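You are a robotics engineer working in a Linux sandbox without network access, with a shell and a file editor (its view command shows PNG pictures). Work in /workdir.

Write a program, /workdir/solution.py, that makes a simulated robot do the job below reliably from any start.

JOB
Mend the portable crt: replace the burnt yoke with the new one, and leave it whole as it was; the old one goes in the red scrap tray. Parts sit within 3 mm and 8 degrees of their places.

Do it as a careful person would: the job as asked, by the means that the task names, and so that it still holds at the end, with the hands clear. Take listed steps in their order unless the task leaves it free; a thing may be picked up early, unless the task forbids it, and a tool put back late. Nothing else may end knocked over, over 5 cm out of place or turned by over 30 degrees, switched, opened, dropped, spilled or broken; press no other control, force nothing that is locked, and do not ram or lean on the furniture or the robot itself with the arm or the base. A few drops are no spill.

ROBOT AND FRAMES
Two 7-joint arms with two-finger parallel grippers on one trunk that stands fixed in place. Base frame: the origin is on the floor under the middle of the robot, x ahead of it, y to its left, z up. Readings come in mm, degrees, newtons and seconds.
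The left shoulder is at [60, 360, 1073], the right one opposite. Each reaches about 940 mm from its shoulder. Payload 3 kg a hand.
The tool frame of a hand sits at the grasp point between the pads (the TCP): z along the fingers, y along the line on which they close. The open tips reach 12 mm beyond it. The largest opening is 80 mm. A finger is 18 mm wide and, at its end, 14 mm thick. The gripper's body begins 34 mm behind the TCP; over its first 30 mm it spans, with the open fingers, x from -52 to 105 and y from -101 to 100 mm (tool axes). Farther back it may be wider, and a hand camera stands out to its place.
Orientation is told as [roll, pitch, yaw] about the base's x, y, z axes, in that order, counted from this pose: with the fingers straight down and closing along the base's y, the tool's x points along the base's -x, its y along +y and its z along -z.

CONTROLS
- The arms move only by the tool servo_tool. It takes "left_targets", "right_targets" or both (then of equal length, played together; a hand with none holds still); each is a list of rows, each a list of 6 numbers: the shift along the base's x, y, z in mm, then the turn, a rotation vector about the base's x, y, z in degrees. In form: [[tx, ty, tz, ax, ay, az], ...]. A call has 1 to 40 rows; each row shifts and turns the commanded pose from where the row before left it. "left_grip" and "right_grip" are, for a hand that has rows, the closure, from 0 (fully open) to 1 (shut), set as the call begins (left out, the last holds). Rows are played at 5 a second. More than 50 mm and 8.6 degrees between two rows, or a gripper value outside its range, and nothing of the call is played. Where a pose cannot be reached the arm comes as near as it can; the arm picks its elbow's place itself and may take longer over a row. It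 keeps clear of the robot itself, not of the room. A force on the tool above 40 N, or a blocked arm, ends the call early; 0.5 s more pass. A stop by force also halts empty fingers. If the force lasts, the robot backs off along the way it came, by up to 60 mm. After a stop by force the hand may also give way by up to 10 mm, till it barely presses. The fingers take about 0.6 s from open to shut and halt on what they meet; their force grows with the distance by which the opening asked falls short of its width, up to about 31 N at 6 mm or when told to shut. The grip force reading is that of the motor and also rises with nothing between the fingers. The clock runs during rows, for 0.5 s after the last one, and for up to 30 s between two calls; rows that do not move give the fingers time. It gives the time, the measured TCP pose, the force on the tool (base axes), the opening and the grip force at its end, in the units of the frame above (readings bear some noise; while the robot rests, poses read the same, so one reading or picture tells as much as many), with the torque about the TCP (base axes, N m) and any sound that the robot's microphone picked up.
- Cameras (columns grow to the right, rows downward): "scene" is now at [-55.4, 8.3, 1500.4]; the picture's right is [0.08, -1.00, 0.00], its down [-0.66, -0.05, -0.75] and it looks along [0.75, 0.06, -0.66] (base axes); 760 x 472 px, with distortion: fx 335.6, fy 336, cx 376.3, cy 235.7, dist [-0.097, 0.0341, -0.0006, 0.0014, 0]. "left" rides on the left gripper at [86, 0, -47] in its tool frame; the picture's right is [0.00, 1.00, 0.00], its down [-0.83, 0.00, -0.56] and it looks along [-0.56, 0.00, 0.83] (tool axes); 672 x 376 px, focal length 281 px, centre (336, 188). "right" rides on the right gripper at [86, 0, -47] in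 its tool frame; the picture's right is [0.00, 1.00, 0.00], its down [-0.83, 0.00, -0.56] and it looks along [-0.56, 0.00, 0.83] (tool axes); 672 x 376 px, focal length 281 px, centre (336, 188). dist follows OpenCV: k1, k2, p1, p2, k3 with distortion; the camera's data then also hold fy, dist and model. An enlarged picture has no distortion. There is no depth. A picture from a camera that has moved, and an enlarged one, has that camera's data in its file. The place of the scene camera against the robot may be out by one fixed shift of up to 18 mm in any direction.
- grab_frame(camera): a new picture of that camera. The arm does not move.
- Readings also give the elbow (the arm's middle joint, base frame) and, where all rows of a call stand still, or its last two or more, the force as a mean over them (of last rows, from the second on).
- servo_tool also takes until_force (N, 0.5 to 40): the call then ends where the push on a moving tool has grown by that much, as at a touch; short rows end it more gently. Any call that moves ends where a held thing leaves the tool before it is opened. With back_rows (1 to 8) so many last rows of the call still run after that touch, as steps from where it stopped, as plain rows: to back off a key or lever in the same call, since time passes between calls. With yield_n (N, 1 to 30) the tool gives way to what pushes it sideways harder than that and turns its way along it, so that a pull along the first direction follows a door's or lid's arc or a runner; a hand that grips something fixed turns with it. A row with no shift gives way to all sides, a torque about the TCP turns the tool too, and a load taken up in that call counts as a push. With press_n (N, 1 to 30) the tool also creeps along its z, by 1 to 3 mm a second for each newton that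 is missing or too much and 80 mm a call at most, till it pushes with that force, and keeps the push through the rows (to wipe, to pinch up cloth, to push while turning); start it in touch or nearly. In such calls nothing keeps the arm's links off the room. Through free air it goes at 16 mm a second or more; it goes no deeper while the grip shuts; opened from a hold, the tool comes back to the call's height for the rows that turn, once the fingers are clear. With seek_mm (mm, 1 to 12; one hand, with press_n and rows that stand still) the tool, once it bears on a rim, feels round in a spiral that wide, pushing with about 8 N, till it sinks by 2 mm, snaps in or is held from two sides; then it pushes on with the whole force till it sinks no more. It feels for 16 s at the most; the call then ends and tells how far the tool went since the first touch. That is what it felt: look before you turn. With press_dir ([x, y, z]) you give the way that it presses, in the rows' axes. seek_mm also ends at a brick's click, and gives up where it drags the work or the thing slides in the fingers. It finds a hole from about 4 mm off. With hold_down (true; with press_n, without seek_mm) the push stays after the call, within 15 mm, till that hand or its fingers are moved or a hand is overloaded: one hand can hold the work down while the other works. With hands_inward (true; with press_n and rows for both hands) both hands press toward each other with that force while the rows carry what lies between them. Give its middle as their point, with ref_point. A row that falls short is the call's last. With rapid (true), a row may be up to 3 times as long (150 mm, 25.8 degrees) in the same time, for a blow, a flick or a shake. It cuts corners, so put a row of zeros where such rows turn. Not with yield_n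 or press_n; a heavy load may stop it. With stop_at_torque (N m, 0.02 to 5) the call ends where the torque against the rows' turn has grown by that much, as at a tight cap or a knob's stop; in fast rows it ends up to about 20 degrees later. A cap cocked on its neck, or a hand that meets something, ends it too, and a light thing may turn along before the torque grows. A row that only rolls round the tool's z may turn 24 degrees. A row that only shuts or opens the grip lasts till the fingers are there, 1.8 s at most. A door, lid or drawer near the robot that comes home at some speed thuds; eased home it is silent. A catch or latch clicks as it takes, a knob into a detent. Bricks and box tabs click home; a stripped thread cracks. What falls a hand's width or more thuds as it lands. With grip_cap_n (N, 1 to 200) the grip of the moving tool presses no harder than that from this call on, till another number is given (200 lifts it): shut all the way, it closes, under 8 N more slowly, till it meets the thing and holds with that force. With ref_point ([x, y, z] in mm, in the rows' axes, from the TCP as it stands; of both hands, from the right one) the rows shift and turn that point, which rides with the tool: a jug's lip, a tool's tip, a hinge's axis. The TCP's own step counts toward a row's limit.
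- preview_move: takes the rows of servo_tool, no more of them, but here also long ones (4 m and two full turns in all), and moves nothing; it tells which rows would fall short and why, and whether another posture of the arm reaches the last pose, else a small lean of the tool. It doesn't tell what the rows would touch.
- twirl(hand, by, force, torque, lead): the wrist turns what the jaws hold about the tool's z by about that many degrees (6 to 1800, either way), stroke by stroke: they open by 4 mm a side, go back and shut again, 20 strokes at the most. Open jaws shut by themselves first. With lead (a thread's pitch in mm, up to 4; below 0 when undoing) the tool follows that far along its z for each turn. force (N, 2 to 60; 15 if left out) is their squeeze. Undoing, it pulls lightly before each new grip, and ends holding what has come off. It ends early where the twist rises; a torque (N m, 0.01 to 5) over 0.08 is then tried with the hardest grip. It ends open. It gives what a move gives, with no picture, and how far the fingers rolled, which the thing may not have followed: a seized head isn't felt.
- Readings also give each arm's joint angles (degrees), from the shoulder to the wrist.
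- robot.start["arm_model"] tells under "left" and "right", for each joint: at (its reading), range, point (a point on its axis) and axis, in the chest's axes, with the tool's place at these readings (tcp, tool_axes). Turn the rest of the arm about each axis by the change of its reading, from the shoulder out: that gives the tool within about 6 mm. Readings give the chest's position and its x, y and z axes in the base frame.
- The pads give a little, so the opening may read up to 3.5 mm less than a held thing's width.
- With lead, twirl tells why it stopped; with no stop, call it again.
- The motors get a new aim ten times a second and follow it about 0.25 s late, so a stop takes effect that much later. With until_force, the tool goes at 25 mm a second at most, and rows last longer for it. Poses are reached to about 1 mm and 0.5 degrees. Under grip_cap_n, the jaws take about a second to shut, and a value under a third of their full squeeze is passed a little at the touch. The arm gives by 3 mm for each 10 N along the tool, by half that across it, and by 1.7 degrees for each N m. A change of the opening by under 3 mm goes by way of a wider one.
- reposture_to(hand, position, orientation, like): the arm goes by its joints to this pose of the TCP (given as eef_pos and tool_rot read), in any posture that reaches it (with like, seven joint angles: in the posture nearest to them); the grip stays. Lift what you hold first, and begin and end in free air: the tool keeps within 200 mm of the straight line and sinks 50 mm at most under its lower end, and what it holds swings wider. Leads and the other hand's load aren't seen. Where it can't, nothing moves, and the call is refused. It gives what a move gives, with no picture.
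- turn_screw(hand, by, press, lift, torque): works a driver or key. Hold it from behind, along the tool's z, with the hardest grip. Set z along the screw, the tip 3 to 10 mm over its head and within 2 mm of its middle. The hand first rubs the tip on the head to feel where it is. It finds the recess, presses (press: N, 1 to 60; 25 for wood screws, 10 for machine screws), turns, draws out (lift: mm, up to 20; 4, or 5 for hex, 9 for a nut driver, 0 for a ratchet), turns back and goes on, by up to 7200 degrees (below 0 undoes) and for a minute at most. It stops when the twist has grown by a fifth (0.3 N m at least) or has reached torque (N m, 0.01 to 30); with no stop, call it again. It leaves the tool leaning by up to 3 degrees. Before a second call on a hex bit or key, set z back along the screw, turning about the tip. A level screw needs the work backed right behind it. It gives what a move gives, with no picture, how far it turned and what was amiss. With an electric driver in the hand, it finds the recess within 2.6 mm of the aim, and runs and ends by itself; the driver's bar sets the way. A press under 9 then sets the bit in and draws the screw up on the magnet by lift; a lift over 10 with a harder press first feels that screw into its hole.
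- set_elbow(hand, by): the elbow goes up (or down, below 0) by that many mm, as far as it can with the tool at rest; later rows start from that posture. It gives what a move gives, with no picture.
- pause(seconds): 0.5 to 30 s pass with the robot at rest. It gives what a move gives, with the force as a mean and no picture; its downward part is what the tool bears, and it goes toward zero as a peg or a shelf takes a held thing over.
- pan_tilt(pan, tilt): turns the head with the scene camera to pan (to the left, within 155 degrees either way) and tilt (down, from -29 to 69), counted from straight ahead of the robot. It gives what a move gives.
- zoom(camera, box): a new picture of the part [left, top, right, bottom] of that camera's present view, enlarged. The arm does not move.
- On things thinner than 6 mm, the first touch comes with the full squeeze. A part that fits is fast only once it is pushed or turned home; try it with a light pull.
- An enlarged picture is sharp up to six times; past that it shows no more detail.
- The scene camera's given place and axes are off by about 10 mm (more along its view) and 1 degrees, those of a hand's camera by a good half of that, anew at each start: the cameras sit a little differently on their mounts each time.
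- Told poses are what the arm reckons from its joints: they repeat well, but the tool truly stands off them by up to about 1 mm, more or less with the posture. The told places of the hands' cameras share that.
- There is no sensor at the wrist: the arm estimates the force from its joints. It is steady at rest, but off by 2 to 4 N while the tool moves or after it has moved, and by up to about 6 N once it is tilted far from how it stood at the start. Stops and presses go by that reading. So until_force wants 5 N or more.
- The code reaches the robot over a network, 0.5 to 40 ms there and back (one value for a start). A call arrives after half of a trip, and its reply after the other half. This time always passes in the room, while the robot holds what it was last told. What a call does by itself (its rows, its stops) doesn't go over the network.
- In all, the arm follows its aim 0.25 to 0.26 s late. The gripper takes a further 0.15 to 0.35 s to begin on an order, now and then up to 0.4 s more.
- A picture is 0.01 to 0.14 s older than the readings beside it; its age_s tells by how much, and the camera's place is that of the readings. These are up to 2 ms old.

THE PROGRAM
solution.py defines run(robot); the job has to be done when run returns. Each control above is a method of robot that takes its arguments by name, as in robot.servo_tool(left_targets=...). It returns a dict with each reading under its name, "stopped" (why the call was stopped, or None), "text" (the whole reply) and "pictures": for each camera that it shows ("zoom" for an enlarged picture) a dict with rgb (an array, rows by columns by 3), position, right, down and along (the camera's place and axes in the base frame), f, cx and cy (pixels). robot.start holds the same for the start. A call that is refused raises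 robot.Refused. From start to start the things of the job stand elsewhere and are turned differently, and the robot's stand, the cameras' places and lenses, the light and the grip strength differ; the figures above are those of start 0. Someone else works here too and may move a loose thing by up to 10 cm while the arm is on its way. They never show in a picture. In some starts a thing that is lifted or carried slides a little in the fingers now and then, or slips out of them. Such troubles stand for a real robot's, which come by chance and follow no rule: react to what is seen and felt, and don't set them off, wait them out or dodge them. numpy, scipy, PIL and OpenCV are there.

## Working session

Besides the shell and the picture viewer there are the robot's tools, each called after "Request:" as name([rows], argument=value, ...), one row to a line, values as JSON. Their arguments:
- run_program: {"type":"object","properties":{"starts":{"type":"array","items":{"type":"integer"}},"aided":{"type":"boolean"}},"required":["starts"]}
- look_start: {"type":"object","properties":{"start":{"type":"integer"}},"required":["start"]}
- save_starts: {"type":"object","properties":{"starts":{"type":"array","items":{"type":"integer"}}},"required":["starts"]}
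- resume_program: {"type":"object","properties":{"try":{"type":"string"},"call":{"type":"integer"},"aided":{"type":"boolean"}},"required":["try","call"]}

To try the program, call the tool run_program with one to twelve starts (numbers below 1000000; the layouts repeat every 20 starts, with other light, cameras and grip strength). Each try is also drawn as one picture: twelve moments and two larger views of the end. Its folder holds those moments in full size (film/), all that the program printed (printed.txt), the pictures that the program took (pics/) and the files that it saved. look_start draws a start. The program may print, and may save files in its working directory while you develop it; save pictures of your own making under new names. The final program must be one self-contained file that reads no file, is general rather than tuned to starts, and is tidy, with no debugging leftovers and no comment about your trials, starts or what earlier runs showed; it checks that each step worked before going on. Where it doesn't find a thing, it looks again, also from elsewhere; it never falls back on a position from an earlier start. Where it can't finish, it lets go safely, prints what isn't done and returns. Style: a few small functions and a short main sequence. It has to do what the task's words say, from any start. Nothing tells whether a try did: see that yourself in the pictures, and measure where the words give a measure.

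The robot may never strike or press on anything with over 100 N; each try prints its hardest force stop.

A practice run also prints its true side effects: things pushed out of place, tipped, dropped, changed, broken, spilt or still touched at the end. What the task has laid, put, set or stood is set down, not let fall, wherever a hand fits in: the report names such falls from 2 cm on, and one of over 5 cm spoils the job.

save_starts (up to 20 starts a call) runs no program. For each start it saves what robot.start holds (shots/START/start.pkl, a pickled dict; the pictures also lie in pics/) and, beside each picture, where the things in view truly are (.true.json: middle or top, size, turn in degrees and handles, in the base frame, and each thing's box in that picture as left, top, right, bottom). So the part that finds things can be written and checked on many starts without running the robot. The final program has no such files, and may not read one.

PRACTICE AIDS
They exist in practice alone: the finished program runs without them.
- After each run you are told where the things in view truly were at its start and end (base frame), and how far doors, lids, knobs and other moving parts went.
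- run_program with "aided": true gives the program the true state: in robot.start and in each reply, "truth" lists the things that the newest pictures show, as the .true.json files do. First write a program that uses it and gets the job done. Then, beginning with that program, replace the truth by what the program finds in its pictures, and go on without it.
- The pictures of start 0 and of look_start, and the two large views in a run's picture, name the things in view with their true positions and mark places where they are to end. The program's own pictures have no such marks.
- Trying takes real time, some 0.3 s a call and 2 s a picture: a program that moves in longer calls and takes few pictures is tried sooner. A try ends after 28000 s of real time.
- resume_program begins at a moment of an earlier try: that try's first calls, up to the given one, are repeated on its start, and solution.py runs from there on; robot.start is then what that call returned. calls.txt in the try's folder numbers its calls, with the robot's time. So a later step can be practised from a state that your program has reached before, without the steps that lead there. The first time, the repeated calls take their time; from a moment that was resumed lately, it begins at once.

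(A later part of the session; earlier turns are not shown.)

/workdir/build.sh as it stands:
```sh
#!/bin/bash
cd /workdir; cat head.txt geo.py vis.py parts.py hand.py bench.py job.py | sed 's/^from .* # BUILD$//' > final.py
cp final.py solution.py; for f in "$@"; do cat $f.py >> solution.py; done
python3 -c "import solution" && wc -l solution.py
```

```bash
cd /workdir && cat hand.py bench.py
```

```text
from parts import *  # BUILD

# ---------------------------------------------------------------- a hand

STILL = [[0.0] * 6]
EASY_POSTURE = [0, -20, 0, 125, 0, 75, 0]


class Mishap(Exception):
    """A step went wrong and may be tried again."""


class Failure(Exception):
    """The job cannot go on."""


class Hand:
    def __init__(self, robot, side):
        self.robot, self.side = robot, side
        self.outward = 1 if side == "left" else -1
        self.shoulder = np.add(robot.start["chest position"], robot.start["arm_model"][side]["point"][0])
        self.rest = pose(*(self.shoulder + (390, 40 * self.outward, 80)))
        self.read(robot.start)
        self.frame = View(robot.start["pictures"][side])
        self.frame_from = self.T
        self.mount = np.eye(4)  # how the camera sits against its told place
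        self.part = self.grip = None  # what is held, and the hand's pose in that part's frame
        self.held_gap = 0

    def read(self, reply):
        roll, pitch, yaw = reply[f"{self.side}_tool_rot"]
        self.T = pose(*reply[f"{self.side}_eef_pos"], yaw, pitch, roll)
        self.gap = reply[f"{self.side}_finger_gap"]
        self.heard = reply.get("text", "")

    def bearing(self, T):
        x, y, _ = T[:3, 3] - self.shoulder
        return np.degrees(np.arctan2(y, x))

    def twist(self, T):
        """The hand's yaw against the arm's direction, alike for both arms, in the wrist's range."""
        return wrap((yaw_of(T) - self.bearing(T)) * self.outward, -25)

    def strain(self, T):
        """0 for an easy pose of the wrist, over 1 for one near a limit or in line with the forearm."""
        twist = self.twist(T)
        if is_upright(T):
            return abs(twist + 45) / 150
        return max((abs(twist) - 130) / (24 if twist < 0 else 15), (130 - abs(twist)) / 60)

    def easiest_first(self, part, sides, slant, places):
        return sorted(sides, key=lambda side: max(0.7, *(self.strain(T @ part.grip(side, slant)) for T in places)))

    def line(self, start, goal, step, turn=7):
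        ends = []
        for T in (start, goal):
            roll, pitch, _ = Rotation.from_matrix(T[:3, :3]).as_euler("xyz", degrees=True)
            ends.append(np.r_[T[:3, 3], self.bearing(T) + self.twist(T) * self.outward, pitch, roll])
        way = ends[1] - ends[0]
        count = int(max(norm(way[:3]) / step, norm(way[3:]) / turn)) + 1
        return [pose(*place) for place in np.linspace(*ends, count + 1)[1:]]

    def route(self, goal):
        """The stations on the way: an empty hand makes a wide turn upright, and not at arm's length."""
        if self.part or abs(self.twist(goal) - self.twist(self.T)) < 100:
            return [goal]
        path = self.line(self.T, goal, 30)
        middle = levelled(path[len(path) // 2])
        out = (middle[:3, 3] - self.shoulder) * (1, 1, 0)
        return [moved(middle, out * min(0, 620 / norm(out) - 1)), goal]

    def rows(self, goals, step, turn=8):
        T, rows = self.T, []
        for goal in goals:
            for place in self.line(T, goal, step, turn):
                row = np.r_[place[:3, 3] - T[:3, 3], turn_between(T, place)].round(1)
                rows.append(row.tolist())
                T = moved(T, row[:3], row[3:])
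        return rows

    def can_reach(self, goal, *further):
        rows = self.rows(self.route(goal) + list(further), 150, 20)[:40]
        return "fall short" not in self.robot.preview_move(**{f"{self.side}_targets": rows})["text"]

    def play(self, rows, **options):
        reply = self.robot.servo_tool(**{f"{self.side}_targets": rows}, **options)
        self.read(reply)
        if self.part:
            self.part.T = self.T @ inv(self.grip)
            if self.gap < 0.85 * self.held_gap - 2 or "left the tool" in reply["text"]:
                part, self.part = self.part, None
                part.lost = part.dropped = True
                raise Mishap(f"the {part.name} slipped out of the fingers")
        return reply["stopped"]

    def move(self, *goals, step=45, feel=None):
        """Goes through the poses at step mm a row. With feel (N) it ends at a touch, and tells so."""
        rows = self.rows(goals, step) + STILL
        for first in range(0, len(rows), 40):
            stopped = self.play(rows[first:first + 40], **({"until_force": feel} if feel else {}))
            if stopped and feel:
                return True
            if stopped or "out of reach" in self.heard and not close_to(self.T, goals[-1], 20, 5):
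                raise Mishap(f"the {self.side} hand was held up: {stopped or 'out of reach'}")
        return False

    def place(self, goal, step=10, feel=None):
        """Moves, and makes up for what the move was out."""
        for _ in range(4):
            if self.move(goal, step=step, feel=feel) or close_to(self.T, goal, 0.7, 1):
                return
        if not close_to(self.T, goal, 2.5, 2):
            raise Mishap(f"the {self.side} hand doesn't get to its place")

    def set_gap(self, gap):
        self.part = None
        if abs(min(gap, 80) - self.gap) > 1:
            self.play(STILL * 4, **{f"{self.side}_grip": 1 - min(gap, 80) / 80})

    def grasp(self, part):
        grip, tumble = inv(part.T) @ self.T, part.tumble()
        self.set_gap(0)
        if abs(self.gap - (tumble or part).width) > (7 if tumble else 4.5):
            raise Mishap(f"the fingers shut to {self.gap} mm, which is not the {part.name}")
        self.part, self.grip, self.held_gap, part.dropped = part, grip, self.gap, False

    def relax(self):
        self.read(self.robot.reposture_to(hand=self.side, position=self.rest[:3, 3].tolist(),
                                          orientation=[0, 0, 0], like=EASY_POSTURE))

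    def view(self, around=None, radius=0):
        """A new picture: whole, or enlarged around a pose."""
        if around is None:
            picture = self.robot.grab_frame(camera=self.side)["pictures"][self.side]
        else:
            corners = apply(self.frame_from @ inv(self.T) @ around, drum(radius, 0, 0))
            pixels = self.frame.project(corners).clip(0, self.frame.rgb.shape[1::-1]).astype(int)
            part = pixels.min(axis=0).tolist() + pixels.max(axis=0).tolist()
            picture = self.robot.zoom(camera=self.side, box=part)["pictures"]["zoom"]
        return View(picture, self.mount, [(Shape(fingers(self.gap)), self.T)])

    def correct_mount(self, view, seen, true):
        self.mount = self.mount @ inv(view.T) @ true @ inv(seen) @ view.T

    def find_own_fingers(self):
        """With the camera looking down, its picture of the fingers tells how it sits on the hand."""
        self.set_gap(80)
        view = self.view(self.T, 75)
        view.blockers = []
        guesses = [raised(self.T, dz) for dz in range(-28, 29, 2)]
        score, seen = match(view, Shape(fingers(80)), guesses, 22, (3, 3, 3, 0.1, 0.1, 0.5))
        if score > 0.45:
            self.correct_mount(view, seen, self.T)
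        return score > 0.45
from hand import *  # BUILD

# ---------------------------------------------------------------- the bench: what lies where

IN_FRONT = 196  # so much of the table is used between the tube and the robot
LYING_FREE = (3, 3, 4, 4, 4, 4)  # how far a guess may be out: shifts, then turns
LYING_FLAT = (3, 3, 0.2, 0.1, 0.1, 4)
HELD = (3, 3, 4, 4, 4, 0.4)


def steadied(view, part, expected, T):
    """One picture tells height and lean only roughly: where they are about as expected, they are so."""
    offset = inv(expected) @ T
    flat = at_height(levelled(offset), 0)
    if close_to(offset, flat, 2.5, 130 / part.radius):
        return refine(view, part.shape, expected @ flat, LYING_FLAT)[1]
    return T


@lru_cache
def hand_shape(gap):
    return Shape(HAND_BODY + fingers(gap))


class Bench:
    def __init__(self, robot):
        self.left, self.right = Hand(robot, "left"), Hand(robot, "right")
        self.hand = self.left  # the one at work
        self.burnt, self.new = yoke("burnt yoke", YOKE), yoke("new yoke", NEW_YOKE, "white")
        self.stack, self.wedges = neck_parts(), wedges()
        self.parts = [self.burnt, self.new] + self.stack + self.wedges
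        self.tube = None
        self.table = TABLE_HEIGHT
        self.fixtures = {}  # name: (shape, pose)
        self.bare = None  # spots of the table: x, y and the room around them

    def home(self, part):
        return self.tube @ part.seat

    def on_tube(self, part):
        return part.T is not None and part.T[2, 3] > self.table + 70 and part is not self.hand.part

    def others(self, part):
        return [(other.shape, other.T) for other in self.parts if other is not part and other.T is not None]

    def free_spots(self, room, beyond_tube):
        return self.bare[(self.bare[:, 2] > room) & (self.bare[:, 0] < self.tube[0, 3] + beyond_tube)]

    def set_tube(self, T):
        for part in filter(self.on_tube, self.parts):
            part.T = T @ inv(self.tube) @ part.T
        self.tube = T
        self.fixtures.update(funnel=(FUNNEL, T), glass=(GLASS, T))

    # ---- getting about

    def room(self, T, gap, part=None, grip=None):
        """How far the hand at T, and the part if it is held by that grip, stay from other things."""
        x, y, _ = apply(inv(T), self.hand.shoulder + (0, 0, 350))
        bodies = [(hand_shape(round(gap)), T), (WRIST, T @ pose(yaw=np.degrees(np.arctan2(y, x))))]
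        bodies += [] if grip is None else [(part.shape, T @ inv(grip))]
        things = self.others(part) + list(self.fixtures.values())
        return min((distance_between(*body, *thing) for body in bodies for thing in things), default=np.inf)

    def over_table(self, T):
        """How far the hand at T, and what it holds, are above the table."""
        hand = self.hand
        load = hand.part.shape.lowest(T @ inv(hand.grip)) if hand.part else np.inf
        return min(hand_shape(round(hand.gap)).lowest(T), load) - self.table

    def lifted_clear(self, T, margin=20):
        hand = self.hand
        T = raised(T, max(0, margin + 2 - self.over_table(T)))
        while (room := self.room(T, hand.gap, hand.part, hand.grip if hand.part else None)) < margin:
            T = raised(T, max(6, margin - room))
        return T

    def bad_ground(self, places):
        """At which of these places the held part is over the tube, another part or the table's edge."""
        part, offsets = self.hand.part, places - self.tube[:2, 3]
        bad = np.all(abs(offsets) < np.add((90, 115), part.radius), axis=-1)
        bad |= offsets[..., 0] < part.radius - IN_FRONT
        for shape, T in self.others(part):
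            bad |= norm(places - T[:2, 3], axis=-1) < shape.radius + part.radius - 10
        return bad

    def carry_path(self, goal):
        """A path that bends round what a part should not fall on, and keeps low over the bare table."""
        hand, start, end = self.hand, self.hand.T[:2, 3], goal[:2, 3]
        bends = np.vstack([(start + end) / 2, self.free_spots(20, 80)[:, :2]])
        cost = sum(norm(bends - place, axis=1) * (1 + 4 * self.bad_ground(np.linspace(place, bends, 30)).mean(axis=0))
                   for place in (start, end))
        bend = bends[cost.argmin()]
        middle = min(hand.line(hand.T, goal, 10), key=lambda T: norm(T[:2, 3] - bend))
        middle[:2, 3] = bend
        path = hand.line(hand.T, middle, 30) + hand.line(middle, goal, 30)
        return [T if self.bad_ground(T[:2, 3]) else at_height(T, self.table) for T in path[:-1]] + [goal]

    def travel(self, goal):
        """Goes there, low over what is in the way."""
        hand, path = self.hand, [self.hand.T]
        for station in hand.route(goal):
            path += self.carry_path(station) if hand.part else hand.line(path[-1], station, 30)
        heights = maximum_filter1d([self.lifted_clear(T)[2, 3] for T in path], 3)
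        heights = np.minimum(np.maximum.accumulate(heights), np.maximum.accumulate(heights[::-1])[::-1])
        hand.move(*map(at_height, path, heights), goal)

    def withdraw(self):
        """Takes the hand at work to its rest, and its arm to an easy posture."""
        hand = self.hand
        try:
            self.travel(hand.rest)
        except Mishap:
            with suppress(Mishap):
                hand.move(at_height(hand.T, hand.rest[2, 3]), step=20)
        if hand.T[2, 3] > self.table + 250:
            hand.relax()

    def use(self, hand):
        if hand is not self.hand:
            self.withdraw()
            self.hand = hand

    def overlook(self, x, y, height=420):
        """Takes the camera over that place, looking straight down."""
        yaw = self.hand.bearing(pose(x, y)) - 95 * self.hand.outward
        self.travel(pose(x, y, self.table + height, yaw, pitch=34))

    def viewpoint(self, T, height, sides=TURNS):
        """A pose that shows what is at T, from one of these sides of it if the wrist and the room allow."""
        hand = self.hand
        yaws = [yaw_of(T) + side for side in sides]
        yaws += [hand.bearing(T) + twist * hand.outward for twist in (-110, -145, 110)]
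        poses = [pose(*T[:3, 3], yaw) @ pose(45, 0, height, pitch=SLANT) for yaw in yaws]
        poses = [self.lifted_clear(place) for place in poses if hand.strain(place) < 0.8]
        return min(poses, key=lambda place: max(place[2, 3], T[2, 3] + height + 60))

    # ---- finding things

    def look(self, T, radius, part=None):
        view = self.hand.view(T, radius)
        view.blockers += self.others(part) + ([(GLASS, self.tube)] if part and self.tube is not None else [])
        return view

    def ground(self, x, y):
        """The pose of a thing that lies at that place, on the table or on the funnel."""
        local = apply(inv(self.tube), (x, y, self.table))
        planes = FUNNEL.planes[0][FUNNEL.planes[0][:, 2] > 0.1]
        heights = -(planes[:, :3] @ local + planes[:, 3]) / planes[:, 2]
        if FUNNEL.distance(local[None]) > 1:
            return pose(x, y, self.table)
        lean = np.cross((0, 0, 1), self.tube[:3, :3] @ planes[heights.argmin(), :3])
        return moved(pose(x, y, self.table + heights.min()), turn=np.degrees(lean))

    def is_part(self, view, part, score, T):
        """Whether a fit is good, is in the part's place or has its colours, and isn't another part."""
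        in_place = part.T is not None and any(close_to(T, place, 5, 180) for place in (part.T, self.home(part)))
        coloured = max((colour_share(view, part.shape, T, colour) for colour in part.colours), default=1) > 0.4
        return (score > part.least_score and (in_place or coloured)
                and not any(apart(T, place)[0] < 5 + 0.1 * part.radius for _, place in self.others(part)))

    def sightings(self, view, part, around, reach, ground, tilts=(0,)):
        """Poses within reach of a place at which the picture may show the part, the likeliest first."""
        steps = np.arange(-reach, reach + 1, 70)
        places = [ground(around[0] + x, around[1] + y) for x in steps for y in steps]
        shape, hits = part.shape, []
        for tilt in tilts:
            rough = [max((slide_match(view, shape, T, 42) for T in part.lying(place, tilt, 24)), key=itemgetter(0))
                     for place in places]
            rough = [T for _, T in best_of_each_place(rough) if view.in_sight(apply(T, shape.points)).mean() > 0.5]
            for T in rough[:6]:
                _, T = match(view, shape, part.lying(ground(*T[:2, 3]), tilt, 12), 12, LYING_FREE)
                hits.append(match(view, shape, spun(T, 15), 3, LYING_FREE))
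        return [T for _, T in best_of_each_place((merit(view, shape, score, T), T) for score, T in hits
                                                 if self.is_part(view, part, 1.3 * score, T))]

    def inspect(self, part, guess):
        """Looks closely at that place. Gives the part's pose if it is there."""
        self.travel(self.viewpoint(guess, part.hold + 70, part.sides))
        view = self.look(raised(guess, part.hold / 2), part.radius + 25, part)
        _, T = match(view, part.shape, spun(guess, 15), 25, LYING_FREE)
        if part.dropped:
            leans = [moved(T, turn=(x, y, 0)) for x, y in product((-10, 0, 10), repeat=2)]
            _, T = match(view, part.shape, leans, 10, LYING_FREE)
        score, T = match(view, part.shape, spun(T, 6), 3, LYING_FREE)
        return steadied(view, part, guess, T) if self.is_part(view, part, score, T) else None

    def likely_places(self, part):
        x, y = self.tube[:2, 3]
        lookouts = [(x - 60, y + 330 * self.hand.outward), (x - 40, y), (x - 120, y + 500 * self.hand.outward),
                    (x + 60, y + 170 * self.hand.outward), (x - 150, y - 120 * self.hand.outward)]
        if part.T is not None:
            lookouts.insert(0, part.T[:2, 3])
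            if not part.lost:
                yield part.T
            elif norm(part.T[:2, 3] - (x, y)) < 200:
                yield self.home(part)
        for count, lookout in enumerate(lookouts):
            with suppress(Mishap):
                self.overlook(*lookout, height=320)
            view, tilts = self.look(None, 0, part), part.tilts if part.dropped or count else (0,)
            view.blockers += [*self.fixtures.values(), (OFF_TABLE, pose(x - IN_FRONT, y, self.table))]
            yield from self.sightings(view, part, lookout, 210, self.ground, tilts)[:3]

    def locate(self, part, needed=True):
        """Finds the part. One that fell and isn't needed yet may stay unfound till it is."""
        self.hand.set_gap(80)
        for guess in self.likely_places(part):
            with suppress(Mishap):
                if (T := self.inspect(part, guess)) is not None:
                    part.T, part.lost = T, False
                    return
        if needed or not part.lost:
            raise Failure(f"the {part.name} is nowhere to be seen")
        part.T = None

    def measure_tube(self):
        """Finds the tube anew from where the hand is. It may lean a little, by the camera's error."""
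        view = self.look(raised(self.tube, 60), 135)
        T = at_height(levelled(self.tube), self.table)
        for reach, turns in ((60, range(-12, 13, 3)), (6, [0])):
            score, T = match(view, TUBE, [T @ pose(yaw=yaw) for yaw in turns], reach, (3, 3, 0.01, 0.2, 0.2, 3))
        if score < 0.35:
            raise Mishap("the tube isn't where it was")
        self.set_tube(T)

    def measure_wedge(self, wedge):
        view, home, T = self.look(wedge.T, 50, wedge), self.home(wedge), wedge.T
        for _ in range(2):
            drawn = (inv(home) @ T)[0, 3]
            guess = at_height(T, home[2, 3] + drawn * WEDGE_DRAWN[2, 3] / WEDGE_DRAWN[0, 3])
            score, T = match(view, WEDGE, [guess @ pose(yaw=yaw) for yaw in range(-16, 17, 8)], 12, LYING_FLAT)
        if score < wedge.least_score:
            raise Mishap(f"the {wedge.name} isn't to be seen")
        wedge.T = T

    def measure_grip(self):
        """Sees how the held part sits in the fingers now; it has turned only if the picture clearly says so."""
        hand, part = self.hand, self.hand.part
        view = hand.view(raised(part.T, part.hold / 2), part.radius + 12)
        hits = {yaw: match(view, part.shape, [part.T @ pose(z=dz, yaw=yaw) for dz in (0, -4)], 8, HELD)
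                for yaw in range(-12, 13, 3)}
        score, T = hits[max(hits, key=lambda yaw: hits[yaw][0] - 0.008 * abs(yaw))]
        if score < 0.8 * part.least_score:
            raise Mishap(f"the {part.name} doesn't sit well in the fingers")
        part.T = steadied(view, part, part.T, T)
        hand.grip = inv(part.T) @ hand.T

    def survey(self):
        """Looks over this hand's side of the table for bare wood, the leaflet, the tray and loose parts."""
        hand, (x, y) = self.hand, self.tube[:2, 3]
        self.overlook(x - 60, y + 300 * hand.outward)
        hand.set_gap(0)
        view = hand.view()
        grid = np.stack(np.meshgrid(x + np.arange(-IN_FRONT, 400, 2.0), y + np.arange(0, 630, 2.0) * hand.outward,
                                    [self.table]), axis=-1)[:, :, 0]
        wood = bare_wood(view, grid)
        room = 2 * cv2.distanceTransform(np.pad(np.uint8(wood), 1), cv2.DIST_L2, 5)[1:-1, 1:-1]
        self.bare = np.dstack([grid[..., :2], room])[::10, ::10].reshape(-1, 3)
        end = pose(x, grid[wood][-1, 1], self.table)
        self.fixtures[f"beyond the {hand.side} end"] = (TABLE_END, end @ pose(yaw=90 * hand.outward))
        self.fixtures.update(find_leaflet(view, grid, wood, x + 90) if hand is self.left
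                             else find_tray(view, self.table))
        for part in self.parts:
            if part.T is not None and not self.on_tube(part) and (part.T[1, 3] - y) * hand.outward > 150:
                if match(view, part.shape, [part.T], 8, LYING_FLAT)[0] < 0.7 * part.least_score:
                    part.T = (self.sightings(view, part, part.T[:2, 3], 105, self.ground) + [part.T])[0]


def largest_patch(mask):
    _, labels, stats, _ = cv2.connectedComponentsWithStats(np.uint8(mask), connectivity=4)
    return labels == 1 + np.argmax(np.r_[stats[1:, cv2.CC_STAT_AREA], 0])


def bare_wood(view, grid):
    """The widest stretch of the grid on which the picture has no edges."""
    pixels = view.project(grid)
    light = sample(view.smooth, pixels).max(axis=2)
    slope = np.hypot(*[norm(sample(slope, pixels), axis=2) for slope in view.slopes])
    plain = (slope < 0.06 * (light + 20)) & (light > 25)
    patch = largest_patch(cv2.morphologyEx(np.uint8(plain), cv2.MORPH_OPEN, np.ones((9, 9))))
    return cv2.morphologyEx(np.uint8(patch), cv2.MORPH_CLOSE, np.ones((11, 11))) > 0


def find_leaflet(view, grid, wood, beyond):
    """The leaflet is the large white patch behind the work; it leans away from the robot."""
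    colours = sample(view.smooth, view.project(grid))
    red, _, blue = np.moveaxis(colours / np.median(colours[wood], axis=0), 2, 0)
    patch = largest_patch((blue > 1.4) & (blue > 1.25 * red) & (grid[..., 0] > beyond) & ~wood)
    if patch.sum() < 1500:
        return {}
    foot = grid[patch][cv2.convexHull(np.float32(grid[patch][:, :2]), returnPoints=False).ravel()]
    return {"leaflet": (Shape([np.r_[foot, foot + (60, 0, 270)]]), np.eye(4))}


def find_tray(view, table):
    """The tray's rim is the outline of the large red patch."""
    rim = view.on_level(np.argwhere(largest_patch(view.colour_map("red")))[:, ::-1], table + 32)
    if len(rim):
        middle, sides, yaw = cv2.minAreaRect(np.float32(rim[:, :2]))
        if 145 < min(sides) and max(sides) < 190:
            return {"tray": (TRAY, pose(*middle, table, yaw))}
    return {}
```

```bash
cd /workdir && cat job.py dev.py drop.py tumble.py both.py key.sh seg.sh drops.py show.py
```

```text
from bench import *  # BUILD

# ---------------------------------------------------------------- the steps

TRIES = 7


def wake(bench, hand):
    """Brings a hand to rest, having learnt how its camera sits."""
    bench.hand = hand
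    for x in (560, 640, 480):
        bench.overlook(x, 330 * hand.outward)
        if hand.find_own_fingers():
            return bench.withdraw()
    raise Failure(f"the {hand.side} camera doesn't show its fingers")


def find_socket_board(bench):
    board = bench.stack[-1]
    for lookout in ((630, 0), (530, 60), (720, 70), (580, -100), (630, 220), (430, -50)):
        with suppress(Mishap):
            bench.overlook(*lookout)
            for guess in bench.sightings(bench.hand.view(), board, lookout, 175,
                                         lambda x, y: pose(x, y, bench.table) @ board.seat)[:2]:
                if (T := bench.inspect(board, guess)) is not None:
                    return levelled(T)
        bench.withdraw()
    raise Failure("the tube is nowhere to be seen")


def true_camera(bench, guess):
    """Turns the camera's mount till the socket board lies at one place from two heights; gives its pose."""
    hand, sights = bench.hand, []
    for height in (230, 75):
        for side in (0, 28 * hand.outward, 56 * hand.outward):
            bench.travel(bench.viewpoint(guess @ pose(yaw=side), height))
            view = hand.view(raised(guess, 16), 48)
            score, T = match(view, BOARD, [guess], 12, (3, 3, 5, 0.3, 0.3, 3))
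            if score > 0.5:
                break
        else:
            raise Failure(f"the {hand.side} camera doesn't show the socket board")
        sights.append((hand.T[:3, 3], apply(T, (0, 0, 16)) - hand.T[:3, 3]))
    gone, seen = np.subtract(*sights)
    turn = np.degrees(np.cross(gone, seen) / (norm(gone) * norm(seen)))
    hand.correct_mount(view, hand.T, moved(hand.T, turn=turn))
    return levelled(moved(hand.T, turn=turn) @ inv(hand.T) @ T)


def get_to_know(bench):
    for hand in (bench.right, bench.left):
        wake(bench, hand)
    tube = true_camera(bench, find_socket_board(bench)) @ inv(bench.stack[-1].seat)
    bench.table = tube[2, 3]
    bench.set_tube(tube)
    for part in [bench.burnt] + bench.wedges + bench.stack:
        part.T = bench.home(part)
    bench.use(bench.right)
    true_camera(bench, bench.stack[-1].T)
    bench.use(bench.left)
    bench.survey()
    bench.locate(bench.new)


def can_take(bench, part, grip, places):
    """Whether that grip has room where the part lies, and suits the arm at all of the part's places."""
    hand, stations = bench.hand, [place @ grip for place in places]
    return (all(hand.strain(T) <= 1 and hand.twist(T) * hand.twist(stations[0]) >= 0 for T in stations)
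            and abs(stations[0][2, 1]) < 0.35
            and apply(stations[0], np.vstack(HAND_BODY))[:, 2].min() > bench.table + 1
            and (close_to(part.T, bench.home(part), 5, 180) and not is_upright(grip)
                 or bench.room(stations[0], (part.tumble() or part).width + 22, part) > -0.5)
            and hand.can_reach(*stations, raised(stations[-1], 90)))


def other_grips(hand, part):
    """Grips that serve to right a part, to turn it or to move it into the open; the best first."""
    if tumble := part.tumble():
        for slant in tumble.slants:
            yield from sorted(tumble.grips(slant),
                              key=lambda grip: 4 * abs((part.T @ grip)[2, 1]) + hand.strain(part.T @ grip))
    else:
        all_round = [side + flip for side in part.sides for flip in (0, 180)]
        for slant in (0, 22, SLANT):
            yield from (part.grip(side, slant) for side in hand.easiest_first(part, all_round, slant, [part.T]))


def choose_grip(bench, part):
    """A grip, and whether it also serves at the neck."""
    places = [part.T, bench.home(part)]
    for side in bench.hand.easiest_first(part, part.sides, SLANT, places):
        if can_take(bench, part, part.grip(side), places):
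            return part.grip(side), True
    for grip in other_grips(bench.hand, part):
        if can_take(bench, part, grip, [part.T]):
            return grip, False
    raise Mishap(f"there is no way to take the {part.name}")


def lower_onto(bench, part, grip):
    """Brings the open fingers down beside the part and shuts them."""
    hand, goal = bench.hand, part.T @ grip
    hand.set_gap((part.tumble() or part).width + 22)
    bench.travel(bench.lifted_clear(goal))
    if hand.move(raised(goal, 5), step=5, feel=10):
        raise Mishap(f"the fingers met something above the {part.name}")
    hand.place(raised(goal, 5))
    if hand.move(goal, step=1, feel=6):
        hand.move(raised(hand.T, 1.5), step=1)
    hand.grasp(part)


def lift(bench):
    """Raises the hand, with what it holds, straight up till it is clear."""
    hand = bench.hand
    goal = bench.lifted_clear(raised(hand.T, 10), margin=8)
    if not hand.part:
        hand.move(goal, step=12)
    elif hand.move(raised(hand.T, 8), step=1.5, feel=22) or hand.move(goal, step=5, feel=14):
        name = hand.part.name
        hand.set_gap(hand.gap + 16)
        raise Mishap(f"the {name} doesn't come free")


def let_go(bench):
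    bench.hand.set_gap(bench.hand.gap + 20)
    lift(bench)


def set_down(bench, goal):
    hand, part = bench.hand, bench.hand.part
    bench.bare = bench.bare[norm(bench.bare[:, :2] - goal[:2, 3], axis=1) > 100]
    bench.travel(bench.lifted_clear(raised(goal, 35) @ hand.grip))
    if hand.move(raised(goal, 12) @ hand.grip, step=5, feel=9):
        raise Mishap(f"something is in the way of the {part.name}")
    hand.move(raised(goal, 0.5) @ hand.grip, step=1.5, feel=7)
    let_go(bench)
    part.T = goal


def parking_places(bench, part):
    """Poses on bare wood from which a slanted hand can take the part to the neck; the best first.
    The table is filled from the end that the fingers point to, so that the hand finds room."""
    hand, home = bench.hand, bench.home(part)
    spots, slanted, later = bench.free_spots(part.radius + 8, 220), hand.grip, hand.T
    if is_upright(hand.grip):
        spots, slanted = np.vstack([spots, (*part.T[:2, 3], part.radius)]), part.grip(part.sides[0])
        later = home @ slanted
    way = np.sign(hand.twist(later)) * hand.outward
    wish = home[:2, 3] - (20, 600 * way) if part in bench.stack else part.T[:2, 3]
    cost = (norm(spots[:, :2] - wish, axis=1) - 10 * spots[:, 2].clip(max=part.radius + 22)
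            + 5 * norm(spots[:, :2] - hand.shoulder[:2], axis=1).clip(700))
    for margin, (x, y, _), twist in product((10, 3), spots[np.argsort(cost)], (125, 103, 142)):
        goal = pose(x, y, bench.table, hand.bearing(pose(x, y)) + way * twist - yaw_of(slanted))
        if hand.strain(goal @ hand.grip) <= 1 and all(bench.room(goal @ grip, part.width + 22, part, grip) > margin
                                                      for grip in (slanted, hand.grip)):
            yield goal


def tip_upright(bench, part):
    """Swings a tumbled part over, sets it on its edge past its balance, and lets it settle."""
    hand, spots = bench.hand, bench.free_spots(25, 100)
    way = np.sign(hand.twist(hand.T)) * hand.outward
    for (x, y, _), twist in product(spots[np.argsort(-spots[:, 2])], (85, -85)):
        goal = pose(yaw=hand.bearing(pose(x, y)) + way * twist, pitch=-52) @ inv(hand.grip)
        goal = moved(goal, (x, y, bench.table) - goal[:3, 3]) @ hand.grip
        goal = raised(goal, 3 - bench.over_table(goal))
        if bench.room(goal, 80, part, hand.grip) > 8 and hand.can_reach(goal):
            bench.travel(bench.lifted_clear(goal))
            hand.move(goal, step=2, feel=8)
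            hand.set_gap(80)
            part.lost = part.dropped = True
            hand.move(hand.T @ pose(z=60), step=4)
            return bench.withdraw()
    raise Mishap(f"there is no room to right the {part.name}")


def park(bench, part):
    if tilt_of(bench.hand.grip) > 75:
        return tip_upright(bench, part)
    for goal in parking_places(bench, part):
        if bench.hand.can_reach(goal @ bench.hand.grip):
            return set_down(bench, goal)
    raise Mishap(f"there is no room to set the {part.name} down")


def scrap(bench, part):
    hand, tray = bench.hand, bench.fixtures["tray"][1]
    yaw = hand.bearing(tray) - 125 * hand.outward - yaw_of(hand.grip)
    set_down(bench, pose(*tray[:2, 3], bench.table + 4, yaw))


def push_home(bench, part):
    """Slides the held part down the neck. Tells whether it reached its seat and, if it latches, clicked."""
    hand, home = bench.hand, bench.home(part)
    hand.place(bench.tube @ pose(z=NECK_TOP + 5) @ hand.grip)
    if hand.move(raised(home, 5) @ hand.grip, step=3, feel=9):
        return False
    hand.move(raised(home, -5 if part.latches else -0.5) @ hand.grip, step=1, feel=14 if part.latches else 8)
    return "heard" in hand.heard if part.latches else part.T[2, 3] < home[2, 3] + 3


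def mount(bench, part):
    hand = bench.hand
    for _ in range(3):
        over = bench.tube @ pose(z=NECK_TOP + 12) @ hand.grip
        bench.travel(moved(over, (-30, part.radius + 24, 0)))
        bench.measure_grip()
        bench.measure_tube()
        if push_home(bench, part):
            let_go(bench)
            part.T = bench.home(part)
            return
        lift(bench)
    raise Mishap(f"the {part.name} doesn't go onto the neck")


def is_off(bench, part):
    return not bench.on_tube(part)


def is_scrapped(bench, part):
    if not bench.on_tube(part):
        bench.survey()
    if "tray" not in bench.fixtures:
        raise Mishap("the scrap tray isn't to be seen")
    return np.all(abs(apply(inv(bench.fixtures["tray"][1]), part.T[:3, 3])) < (35, 35, 12))


def is_seated(bench, part):
    if not close_to(part.T, bench.home(part), 30, 180):
        return False
    bench.measure_tube()
    miss = inv(bench.home(part)) @ part.T
    return abs(miss[2, 3]) < 3.5 and close_to(at_height(miss, 0), pose(), 2.6, 5.5)


def bring(bench, hand, part, put, has_arrived):
    """Takes a part from wherever it is and puts it, till a look shows that it has arrived."""
    bench.use(hand)
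    part.sides = hand.easiest_first(part, part.sides, SLANT, [bench.home(part)])
    for _ in range(TRIES):
        try:
            if hand.part:
                park(bench, part)
            bench.withdraw()
            bench.survey()
            bench.locate(part, needed=put is not park)
            if has_arrived(bench, part) and (put is park or not part.dropped):
                return
            grip, for_neck = choose_grip(bench, part)
            lower_onto(bench, part, grip)
            lift(bench)
            (park if put is mount and not for_neck or tilt_of(grip) > 75 else put)(bench, part)
            bench.locate(part)
            if has_arrived(bench, part):
                return
        except Mishap as mishap:
            print(f"Trying again: {mishap}.")
            with suppress(Mishap):
                lift(bench)
    raise Failure(f"the {part.name} could not be put in its place")


def slide(bench, wedge, goal):
    hand = bench.hand
    beside = bench.home(wedge) @ pose(6, 0, 16) @ WEDGE_GRIP
    hand.set_gap(wedge.width + 22)
    bench.travel(raised(beside, 70))
    if hand.move(beside, step=5, feel=10) or hand.move(wedge.T @ WEDGE_GRIP, step=3, feel=10):
        raise Mishap(f"the hand met something above the {wedge.name}")
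    hand.grasp(wedge)
    hand.grip[1, 3] = 0  # the fingers have pushed the wedge to their middle
    hand.place(raised(goal, 0.5) @ hand.grip, step=1, feel=12)
    hand.set_gap(wedge.width + 22)
    hand.move(beside, raised(beside, 70), step=10)


def shift_wedge(bench, wedge, offset, within):
    """Slides a wedge to that offset from its seat, making up for each miss, till a look shows it there."""
    bench.use(bench.left if wedge.T[1, 3] > 0 else bench.right)
    aim = None
    for attempt in range(TRIES):
        try:
            bench.hand.set_gap(80)
            bench.travel(bench.viewpoint(bench.tube, NECK_TOP + 45))
            bench.measure_tube()
            bench.measure_wedge(wedge)
            now = inv(bench.home(wedge)) @ wedge.T
            if close_to(now, offset, within + 0.2 * attempt, 4):
                return
            aim = offset if aim is None or not close_to(now, offset, 4, 8) else aim @ inv(now) @ offset
            slide(bench, wedge, bench.home(wedge) @ aim)
        except Mishap as mishap:
            print(f"Trying again: {mishap}.")
            with suppress(Mishap):
                let_go(bench)
            bench.withdraw()
    raise Failure(f"the {wedge.name} could not be slid to its place")


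def steps(bench):
    left, right = bench.left, bench.right
    for part in reversed(bench.stack):
        yield f"take off the {part.name}", partial(bring, bench, left, part, park, is_off)
    for wedge in bench.wedges:
        yield f"draw back the {wedge.name}", partial(shift_wedge, bench, wedge, WEDGE_DRAWN, 2.6)
    yield "scrap the burnt yoke", partial(bring, bench, right, bench.burnt, scrap, is_scrapped)
    yield "fit the new yoke", partial(bring, bench, left, bench.new, mount, is_seated)
    for wedge in bench.wedges:
        yield f"push in the {wedge.name}", partial(shift_wedge, bench, wedge, pose(), 1.4)
    for part in bench.stack:
        yield f"put back the {part.name}", partial(bring, bench, left, part, mount, is_seated)


def finish(bench):
    """Sets down whatever is still held and takes the hand away."""
    hand = bench.hand
    with suppress(Mishap, hand.robot.Refused):
        if hand.part:
            park(bench, hand.part)
    with suppress(Mishap, hand.robot.Refused):
        if hand.part:
            hand.move(at_height(hand.T, bench.table), step=2, feel=8)
            let_go(bench)
    with suppress(hand.robot.Refused):
        bench.withdraw()


def run(robot):
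    bench = Bench(robot)
    to_do = [("find the tube and the new yoke", partial(get_to_know, bench)), *steps(bench)]
    try:
        while to_do:
            to_do[0][1]()
            del to_do[0]
        print("The yoke is replaced and the tube is whole again.")
    except (Failure, Mishap, robot.Refused) as trouble:
        print(f"Stopped: {trouble}. Not done: {'; '.join(name for name, _ in to_do)}.")
    finish(bench)

# ======== dev logging
import pickle, time, traceback, sys
np.set_printoptions(suppress=True,linewidth=200,precision=1)
LOG=open('log.txt','w'); PICS=[]; ST={'truth':{},'t':0,'n':0}
def log(*a): print(f"[{ST['n']} {ST['t']:.0f}]",*a,file=LOG,flush=True)
def six(T): return np.r_[T[:3,3],Rotation.from_matrix(T[:3,:3]).as_euler('xyz',degrees=True)].round(1)
def true_pose(name,near):
    key={'clamp':'neck clamp'}.get(name,name.replace(' ring',' magnet ring')); key='yoke wedge' if 'wedge' in name else key
    L=ST['truth'].get(key)
    if not L: return None
    t=min(L,key=lambda t:norm(t['centre']-near[:3,3]))
    if 'wedge' in name: return pose(*t['centre'],t['yaw']),t['tilt']
    return pose(*t['centre'],t['yaw']-90)@(pose(-4,0,-5) if 'ring' in name else pose(0,-5.5,-5) if 'clamp' in name else pose(z=-27) if 'yoke' in name else pose(z=-14.5)),t['tilt']
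def err(name,T):
    r=true_pose(name,T)
    return '' if r is None else f"ERR {(T[:3,3]-r[0][:3,3])} yaw {wrap(yaw_of(T)-yaw_of(r[0])):.1f} truetilt {r[1]}"
class Spy:
    def __init__(s,r): s.r=r; s.start=r.start; s.Refused=r.Refused
    def __getattr__(s,name):
        f=getattr(s.r,name)
        def g(**kw):
            ST['n']+=1
            try: o=f(**kw)
            except Exception as e: log('REFUSED',name,e); raise
            ST['t']=o.get('time',ST['t']); T={}
            for t in o.get('truth',[]): T.setdefault(t['name'],[]).append(t)
            ST['truth'].update(T)
            ex=[l[:230] for l in o['text'].split('\n') if not l.startswith(('time','left_','right_','chest','head pan','left joints allow','right joints allow'))]
            who=[fr.name for fr in traceback.extract_stack()[:-1] if fr.name not in('play','move','w','view','look')][-2:]
            if name in('servo_tool','reposture_to','set_elbow'):
                sd=kw.get('hand') or ('left' if 'left_targets' in kw else 'right')
                e=np.array(o[sd+'_eef_pos'])-ST['goal'][:3,3] if 'goal' in ST else ''
                log('  ','/'.join(who),sd[0],len(kw.get(sd+'_targets',[])),np.array(o[sd+'_eef_pos']),np.round(o[sd+'_tool_rot']).astype(int),'e',e,'g',o[sd+'_finger_gap'],'F',np.array(o[sd+'_wrist_force']),'q',np.round(o[sd+'_joint angles']).astype(int),*ex)
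            elif name=='preview_move':
                if 'short' in o['text']: log('   preview',*ex)
            elif 'pictures' in o and o['pictures']:
                p=list(o['pictures'].values())[0]; h=ST['bench'].hand; b=ST['bench']
                PICS.append(dict(n=ST['n'],tag=who,pic={k:v for k,v in p.items() if k!='rgb'},name=name,side=h.side,H=h.T,gap=h.gap,mount=h.mount,truth=o.get('truth'),tube=b.tube,table=b.table,parts={q.name:q.T for q in b.parts}))
            return o
        return g
def spy(owner,name,after=None,before=None):
    f=owner[name] if isinstance(owner,dict) else getattr(owner,name)
    def w(*a,**k):
        if before: before(*a,**k)
        r=f(*a,**k)
        if after: after(r,*a,**k)
        return r
    owner.__setitem__(name,w) if isinstance(owner,dict) else setattr(owner,name,w)
G=globals()
spy(Bench,'__init__',lambda r,b,*a: ST.update(bench=b))
spy(Hand,'move',lambda *a,**k: ST.pop('goal',0),lambda h,*g,**k: ST.update(goal=g[-1]))
spy(G,'match',lambda r,*a: ST.update(score=round(float(r[0]),2)))
spy(Bench,'is_part',lambda r,b,v,p,s,T: log(' see',p.name,r,'score %.2f'%s,[round(float(colour_share(v,p.shape,T,c)),2) for c in p.shape.spots],six(T),err(p.name,T)))
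spy(Bench,'measure_tube',lambda r,b: log(' tube',ST['score'],six(b.tube@pose(z=222))))
spy(Bench,'measure_grip',lambda r,b: log(' grip',ST['score'],'change',six(inv(ST['was'])@b.hand.part.T),err(b.hand.part.name,b.hand.part.T)),lambda b: ST.update(was=b.hand.part.T))
spy(Bench,'survey',lambda r,b: log(' survey',{k:six(v[1]) if k=='tray' else v[0].points.min(0) for k,v in b.fixtures.items() if k in('tray','leaflet')},int((b.bare[:,2]>45).sum())))
spy(Hand,'correct_mount',lambda r,h,*a: log(' mount',h.side,ST['score'],h.mount[:3,3],(turn_between(np.eye(4),h.mount)*100).round()))
spy(G,'bring',None,lambda b,h,p,*a: log('=== bring',p.name))
spy(G,'shift_wedge',lambda r,b,w,*o: log(' wedge ok',ST['score'],six(inv(b.home(w))@w.T),err(w.name,w.T)),lambda b,p,*a: log('=== wedge',p.name))
spy(G,'slide',None,lambda b,w,g: log(' wedge',ST['score'],six(inv(b.home(w))@w.T),err(w.name,w.T)))
spy(G,'get_to_know',lambda r,b: log(' tube',six(b.tube),err('burnt yoke',b.burnt.T)))
_print=print
def print(*a,**k):
    if 'file' not in k: log('!!!',*a); a=(f"[{ST['n']}]",str(a[0])[:150])
    _print(*a,**k)
_run=run
def run(robot):
    t=time.time(); c=time.process_time()
    try: _run(Spy(robot))
    except Exception: log(traceback.format_exc()); _print(traceback.format_exc()[-700:])
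    _print('real %.0f cpu %.0f'%(time.time()-t,time.process_time()-c))
    pickle.dump(PICS,open('views.pkl','wb')); LOG.close()

# ======== dev: let parts go in mid-carry to test the recovery
RNG=np.random.default_rng(int(time.time()*1000)%2**31)
_play=Hand.play; DROPPED=set()
def play(h,rows,**o):
    names=[fr.name for fr in traceback.extract_stack()]
    b=ST['bench']
    if h.part and 'travel' in names and 'wedge' not in h.part.name and (h.part.name,'mount' in names) not in DROPPED and len(rows)>8 and not is_upright(h.grip):
        DROPPED.add((h.part.name,'mount' in names))
        if RNG.random()<P_DROP:
            xy=h.T[:2,3]+np.cumsum(np.array(rows)[:,:2],axis=0); near=np.flatnonzero(norm(xy-b.tube[:2,3],axis=1)<NEAR)
            k=max(0,int(RNG.choice(near if len(near) else len(rows)))-2); p=h.part
            if k: _play(h,rows[:k])
            h.read(h.robot.servo_tool(**{h.side+'_targets':(rows[k:]+STILL*5)[:5],h.side+'_grip':1-(h.gap+10)/80}))
            log('!!! DROP',p.name,xy[min(k+2,len(xy)-1)]-b.tube[:2,3])
            return _play(h,STILL*4,**{h.side+'_grip':1})
    return _play(h,rows,**o)
Hand.play=play
P_DROP,NEAR=0.45,230

# ======== dev: tip parts over again and again
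RNG=np.random.default_rng(int(time.time()*1000)%2**31)
class Enough(Exception): pass
def throw(bench,part,pitch,twists):
    hand=bench.hand; spots=bench.free_spots(35,20); spots=spots[(spots[:,0]>bench.tube[0,3]-110)&(spots[:,1]<bench.tube[1,3]+480)]
    for k in RNG.permutation(len(spots)):
        x,y,_=spots[k]; T=pose(x,y,bench.table,hand.bearing(pose(x,y))+RNG.choice(twists),pitch=pitch); T=raised(T,8-bench.over_table(T))
        if bench.room(T,80,part,hand.grip)>8 and hand.can_reach(T):
            bench.travel(bench.lifted_clear(T)); hand.move(T,step=5); hand.set_gap(80); hand.move(hand.T@pose(z=60),step=10)
            part.lost=part.dropped=True; raise Mishap(f'the {part.name} slipped (thrown)')
    raise Mishap('no throw')
def mount(bench,part):
    ST['k']+=1
    if ST['k']>3: park(bench,part); raise Enough
    throw(bench,part,-52 if 'yoke' in part.name else -80,(-100,-70,-40,40,70,100))
_tip=tip_upright
def tip_upright(bench,part):
    log('!!! tip',part.name,round(tilt_of(part.T)))
    if 'yoke' in part.name and tilt_of(part.T)<140 and ST['k']==2 and not ST.get('flip'):
        ST['flip']=1; throw(bench,part,80,(-110,))
    _tip(bench,part)
def again(bench,part):
    ST['k']=0
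    with suppress(Enough): bring(bench,bench.left,part,mount,lambda *a:False)
def steps(bench):
    P=[bench.new,bench.stack[-1]]
    for part in P[::RNG.choice((1,-1))]: yield part.name,partial(again,bench,part)
TRIES=16

_run2=run
def run(robot):
    far=any(t['name']=='socket board' and t['centre'][0]>680 for t in robot.start['truth'])
    exec("\n# ======== dev: tip parts over again and again\nRNG=np.random.default_rng(int(time.time()*1000)%2**31)\nclass Enough(Exception): pass\ndef throw(bench,part,pitch,twists):\n    hand=bench.hand; spots=bench.free_spots(35,20); spots=spots[(spots[:,0]>bench.tube[0,3]-110)&(spots[:,1]<bench.tube[1,3]+480)]\n    for k in RNG.permutation(len(spots)):\n        x,y,_=spots[k]; T=pose(x,y,bench.table,hand.bearing(pose(x,y))+RNG.choice(twists),pitch=pitch); T=raised(T,8-bench.over_table(T))\n        if bench.room(T,80,part,hand.grip)>8 and hand.can_reach(T):\n            bench.travel(bench.lifted_clear(T)); hand.move(T,step=5); hand.set_gap(80); hand.move(hand.T@pose(z=60),step=10)\n            part.lost=part.dropped=True; raise Mishap(f'the {part.name} slipped (thrown)')\n    raise Mishap('no throw')\ndef mount(bench,part):\n    ST['k']+=1\n    if ST['k']>2: park(bench,part); raise Enough\n    throw(bench,part,-52 if 'yoke' in part.name else -80,(-100,-70,-40,40,70,100))\n_tip=tip_upright\ndef tip_upright(bench,part):\n    log('!!! tip',part.name,round(tilt_of(part.T)))\n    if 'yoke' in part.name and tilt_of(part.T)<140 and ST['k']==2 and not ST.get('flip'):\n        ST['flip']=1; throw(bench,part,80,(-110,))\n    _tip(bench,part)\ndef again(bench,part):\n    ST['k']=0\n    with suppress(Enough): bring(bench,bench.left,part,mount,lambda *a:False)\ndef steps(bench):\n    P=[bench.new,bench.stack[-1]]\n    for part in P[::RNG.choice((1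,-1))]: yield part.name,partial(again,bench,part)\nTRIES=16\n" if far else "\n# ======== dev: let parts go in mid-carry to test the recovery\nRNG=np.random.default_rng(int(time.time()*1000)%2**31)\n_play=Hand.play; DROPPED=set()\ndef play(h,rows,**o):\n    names=[fr.name for fr in traceback.extract_stack()]\n    b=ST['bench']\n    if h.part and 'travel' in names and 'wedge' not in h.part.name and (h.part.name,'mount' in names) not in DROPPED and len(rows)>8 and not is_upright(h.grip):\n        DROPPED.add((h.part.name,'mount' in names))\n        if RNG.random()<P_DROP:\n            xy=h.T[:2,3]+np.cumsum(np.array(rows)[:,:2],axis=0); near=np.flatnonzero(norm(xy-b.tube[:2,3],axis=1)<NEAR)\n            k=max(0,int(RNG.choice(near if len(near) else len(rows)))-2); p=h.part\n            if k: _play(h,rows[:k])\n            h.read(h.robot.servo_tool(**{h.side+'_targets':(rows[k:]+STILL*5)[:5],h.side+'_grip':1-(h.gap+10)/80}))\n            log('!!! DROP',p.name,xy[min(k+2,len(xy)-1)]-b.tube[:2,3])\n            return _play(h,STILL*4,**{h.side+'_grip':1})\n    return _play(h,rows,**o)\nHand.play=play\nP_DROP,NEAR=0.3,300\n",globals()); _run2(robot)
#!/bin/bash
grep -v -E '^\[[0-9]+ [0-9]+\]    |False score' runs/$1/log.txt | sed -E 's/ +/ /g; s/\[ /[/g; s/truetilt 0//; s/array//g' | grep -v survey | cut -c1-${2:-170}
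#!/bin/bash
awk -F'[][ ]' -v a=$2 -v b=$3 '$2>=a && $2<=b' runs/$1/log.txt | sed -E 's/ +/ /g; s/\[ /[/g; s/truetilt 0//; s/array//g' | cut -c1-${4:-330}
# list how dropped parts came to lie: python3 drops.py RUN...
import sys,re
from replay import *
ims=[]
for run in sys.argv[1:]:
    V=load(run); L=open(f'runs/{run}/log.txt').read().split('\n')
    for i,l in enumerate(L):
        m=re.match(r'\[(\d+) \d+\] !!! Trying again: the (.*) slipped',l)
        if not m: continue
        n,name=int(m[1]),m[2]; d=next((x[x.index('DROP')+5+len(name):] for x in L[i-4:i] if 'DROP' in x),'natural')
        key={'clamp':'neck clamp'}.get(name,name.replace(' ring',' magnet ring'))
        vs=[(v,t) for v in V if v['n']>n for t in v['truth'] or [] if t['name']==key]
        if not vs: print(run,n,name,d,'never seen'); continue
        v,t=vs[0]; c=np.array(t['centre'],float)
        print(run,n,name,d,'->',(c-v['tube'][:3,3]).round(),'yaw',t['yaw'],'tilt',t['tilt'],'view',v['n'])
        w=view(v); u=w.project(c); im=cv2.getRectSubPix(cv2.imread(v['file']),(150,150),tuple(map(float,u))); im=cv2.resize(((im/255)**.7*255).astype(np.uint8),(240,240),interpolation=cv2.INTER_CUBIC); cv2.putText(im,f'{run[9:]}:{n} {name}',(2,12),0,.42,(0,255,255)); ims.append(im)
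mont(ims,6)
# show.py ncols run:n,n,... run:n...
import sys
from views import *
from dbg import *
ims=[]
for a in sys.argv[2:]:
    run,ns=a.split(':'); V=load(run)
    for n in ns.split(','):
        v=min(V,key=lambda v:abs(v['n']-int(n))); im=cv2.imread(v['file']); im=((im/255)**.75*255).astype(np.uint8); cv2.putText(im,f"{run} {v['n']} {v['tag'][-1]}",(5,18),0,.55,(0,255,255),2); ims.append(im)
mont(ims,int(sys.argv[1]))
```

```bash
cd /workdir && ./build.sh && awk 'length>120{print FILENAME": "FNR": "length}' solution.py; ls runs | tail -12; for s in 2 5 107; do echo == $s; grep '!!!' runs/022_start$s/log.txt | cut -c1-150; done
```

```text
1279 solution.py
021_start11
021_start14
021_start3
021_start7
022_start0
022_start1
022_start107
022_start11
022_start2
022_start3
022_start4
022_start5
== 2
[104 269] !!! DROP purple ring [-59.8 153.7]
[105 271] !!! Trying again: the purple ring slipped out of the fingers.
[395 1092] !!! DROP clamp [-28.7  54.6]
[396 1094] !!! Trying again: the clamp slipped out of the fingers.
[417 1178] !!! Trying again: the fingers met something above the clamp.
[430 1217] !!! Trying again: the fingers met something above the clamp.
[443 1256] !!! Trying again: the fingers met something above the clamp.
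[456 1294] !!! Trying again: the fingers met something above the clamp.
[469 1333] !!! Trying again: the fingers met something above the clamp.
[482 1371] !!! Trying again: the fingers met something above the clamp.
[483 1372] !!! Stopped: the clamp could not be put in its place. Not done: put back the clamp; put back the yellow ring; put back the purple ring; put
== 5
[133 317] !!! DROP yellow ring [-11.3  53. ]
[134 319] !!! Trying again: the yellow ring slipped out of the fingers.
[264 805] !!! DROP burnt yoke [  1.4 -48.6]
[265 807] !!! Trying again: the burnt yoke slipped out of the fingers.
[401 1101] !!! DROP clamp [-36.5  71.6]
[402 1103] !!! Trying again: the clamp slipped out of the fingers.
[414 1150] !!! Trying again: there is no way to take the clamp.
[427 1183] !!! Trying again: the fingers met something above the clamp.
[509 1428] !!! Stopped: the yellow ring is nowhere to be seen. Not done: put back the yellow ring; put back the purple ring; put back the white ring; 
== 107
[53 156] !!! DROP socket board [-97.7 202.3]
[54 158] !!! Trying again: the socket board slipped out of the fingers.
[113 320] !!! DROP purple ring [-122.   139.7]
[114 322] !!! Trying again: the purple ring slipped out of the fingers.
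[246 659] !!! DROP burnt yoke [   4. -180.]
[247 661] !!! Trying again: the burnt yoke slipped out of the fingers.
[460 1215] !!! DROP clamp [  8.6 158.4]
[461 1217] !!! Trying again: the clamp slipped out of the fingers.
[515 1351] !!! DROP yellow ring [-19.2 135.3]
[516 1354] !!! Trying again: the yellow ring slipped out of the fingers.
[589 1540] !!! Trying again: the fingers met something above the purple ring.
[602 1569] !!! Trying again: the fingers met something above the purple ring.
[615 1599] !!! Trying again: the fingers met something above the purple ring.
[628 1629] !!! Trying again: the fingers met something above the purple ring.
[648 1667] !!! Trying again: the fingers shut to 28.0 mm, which is not the purple ring.
[783 1990] !!! The yoke is replaced and the tube is whole again.
```

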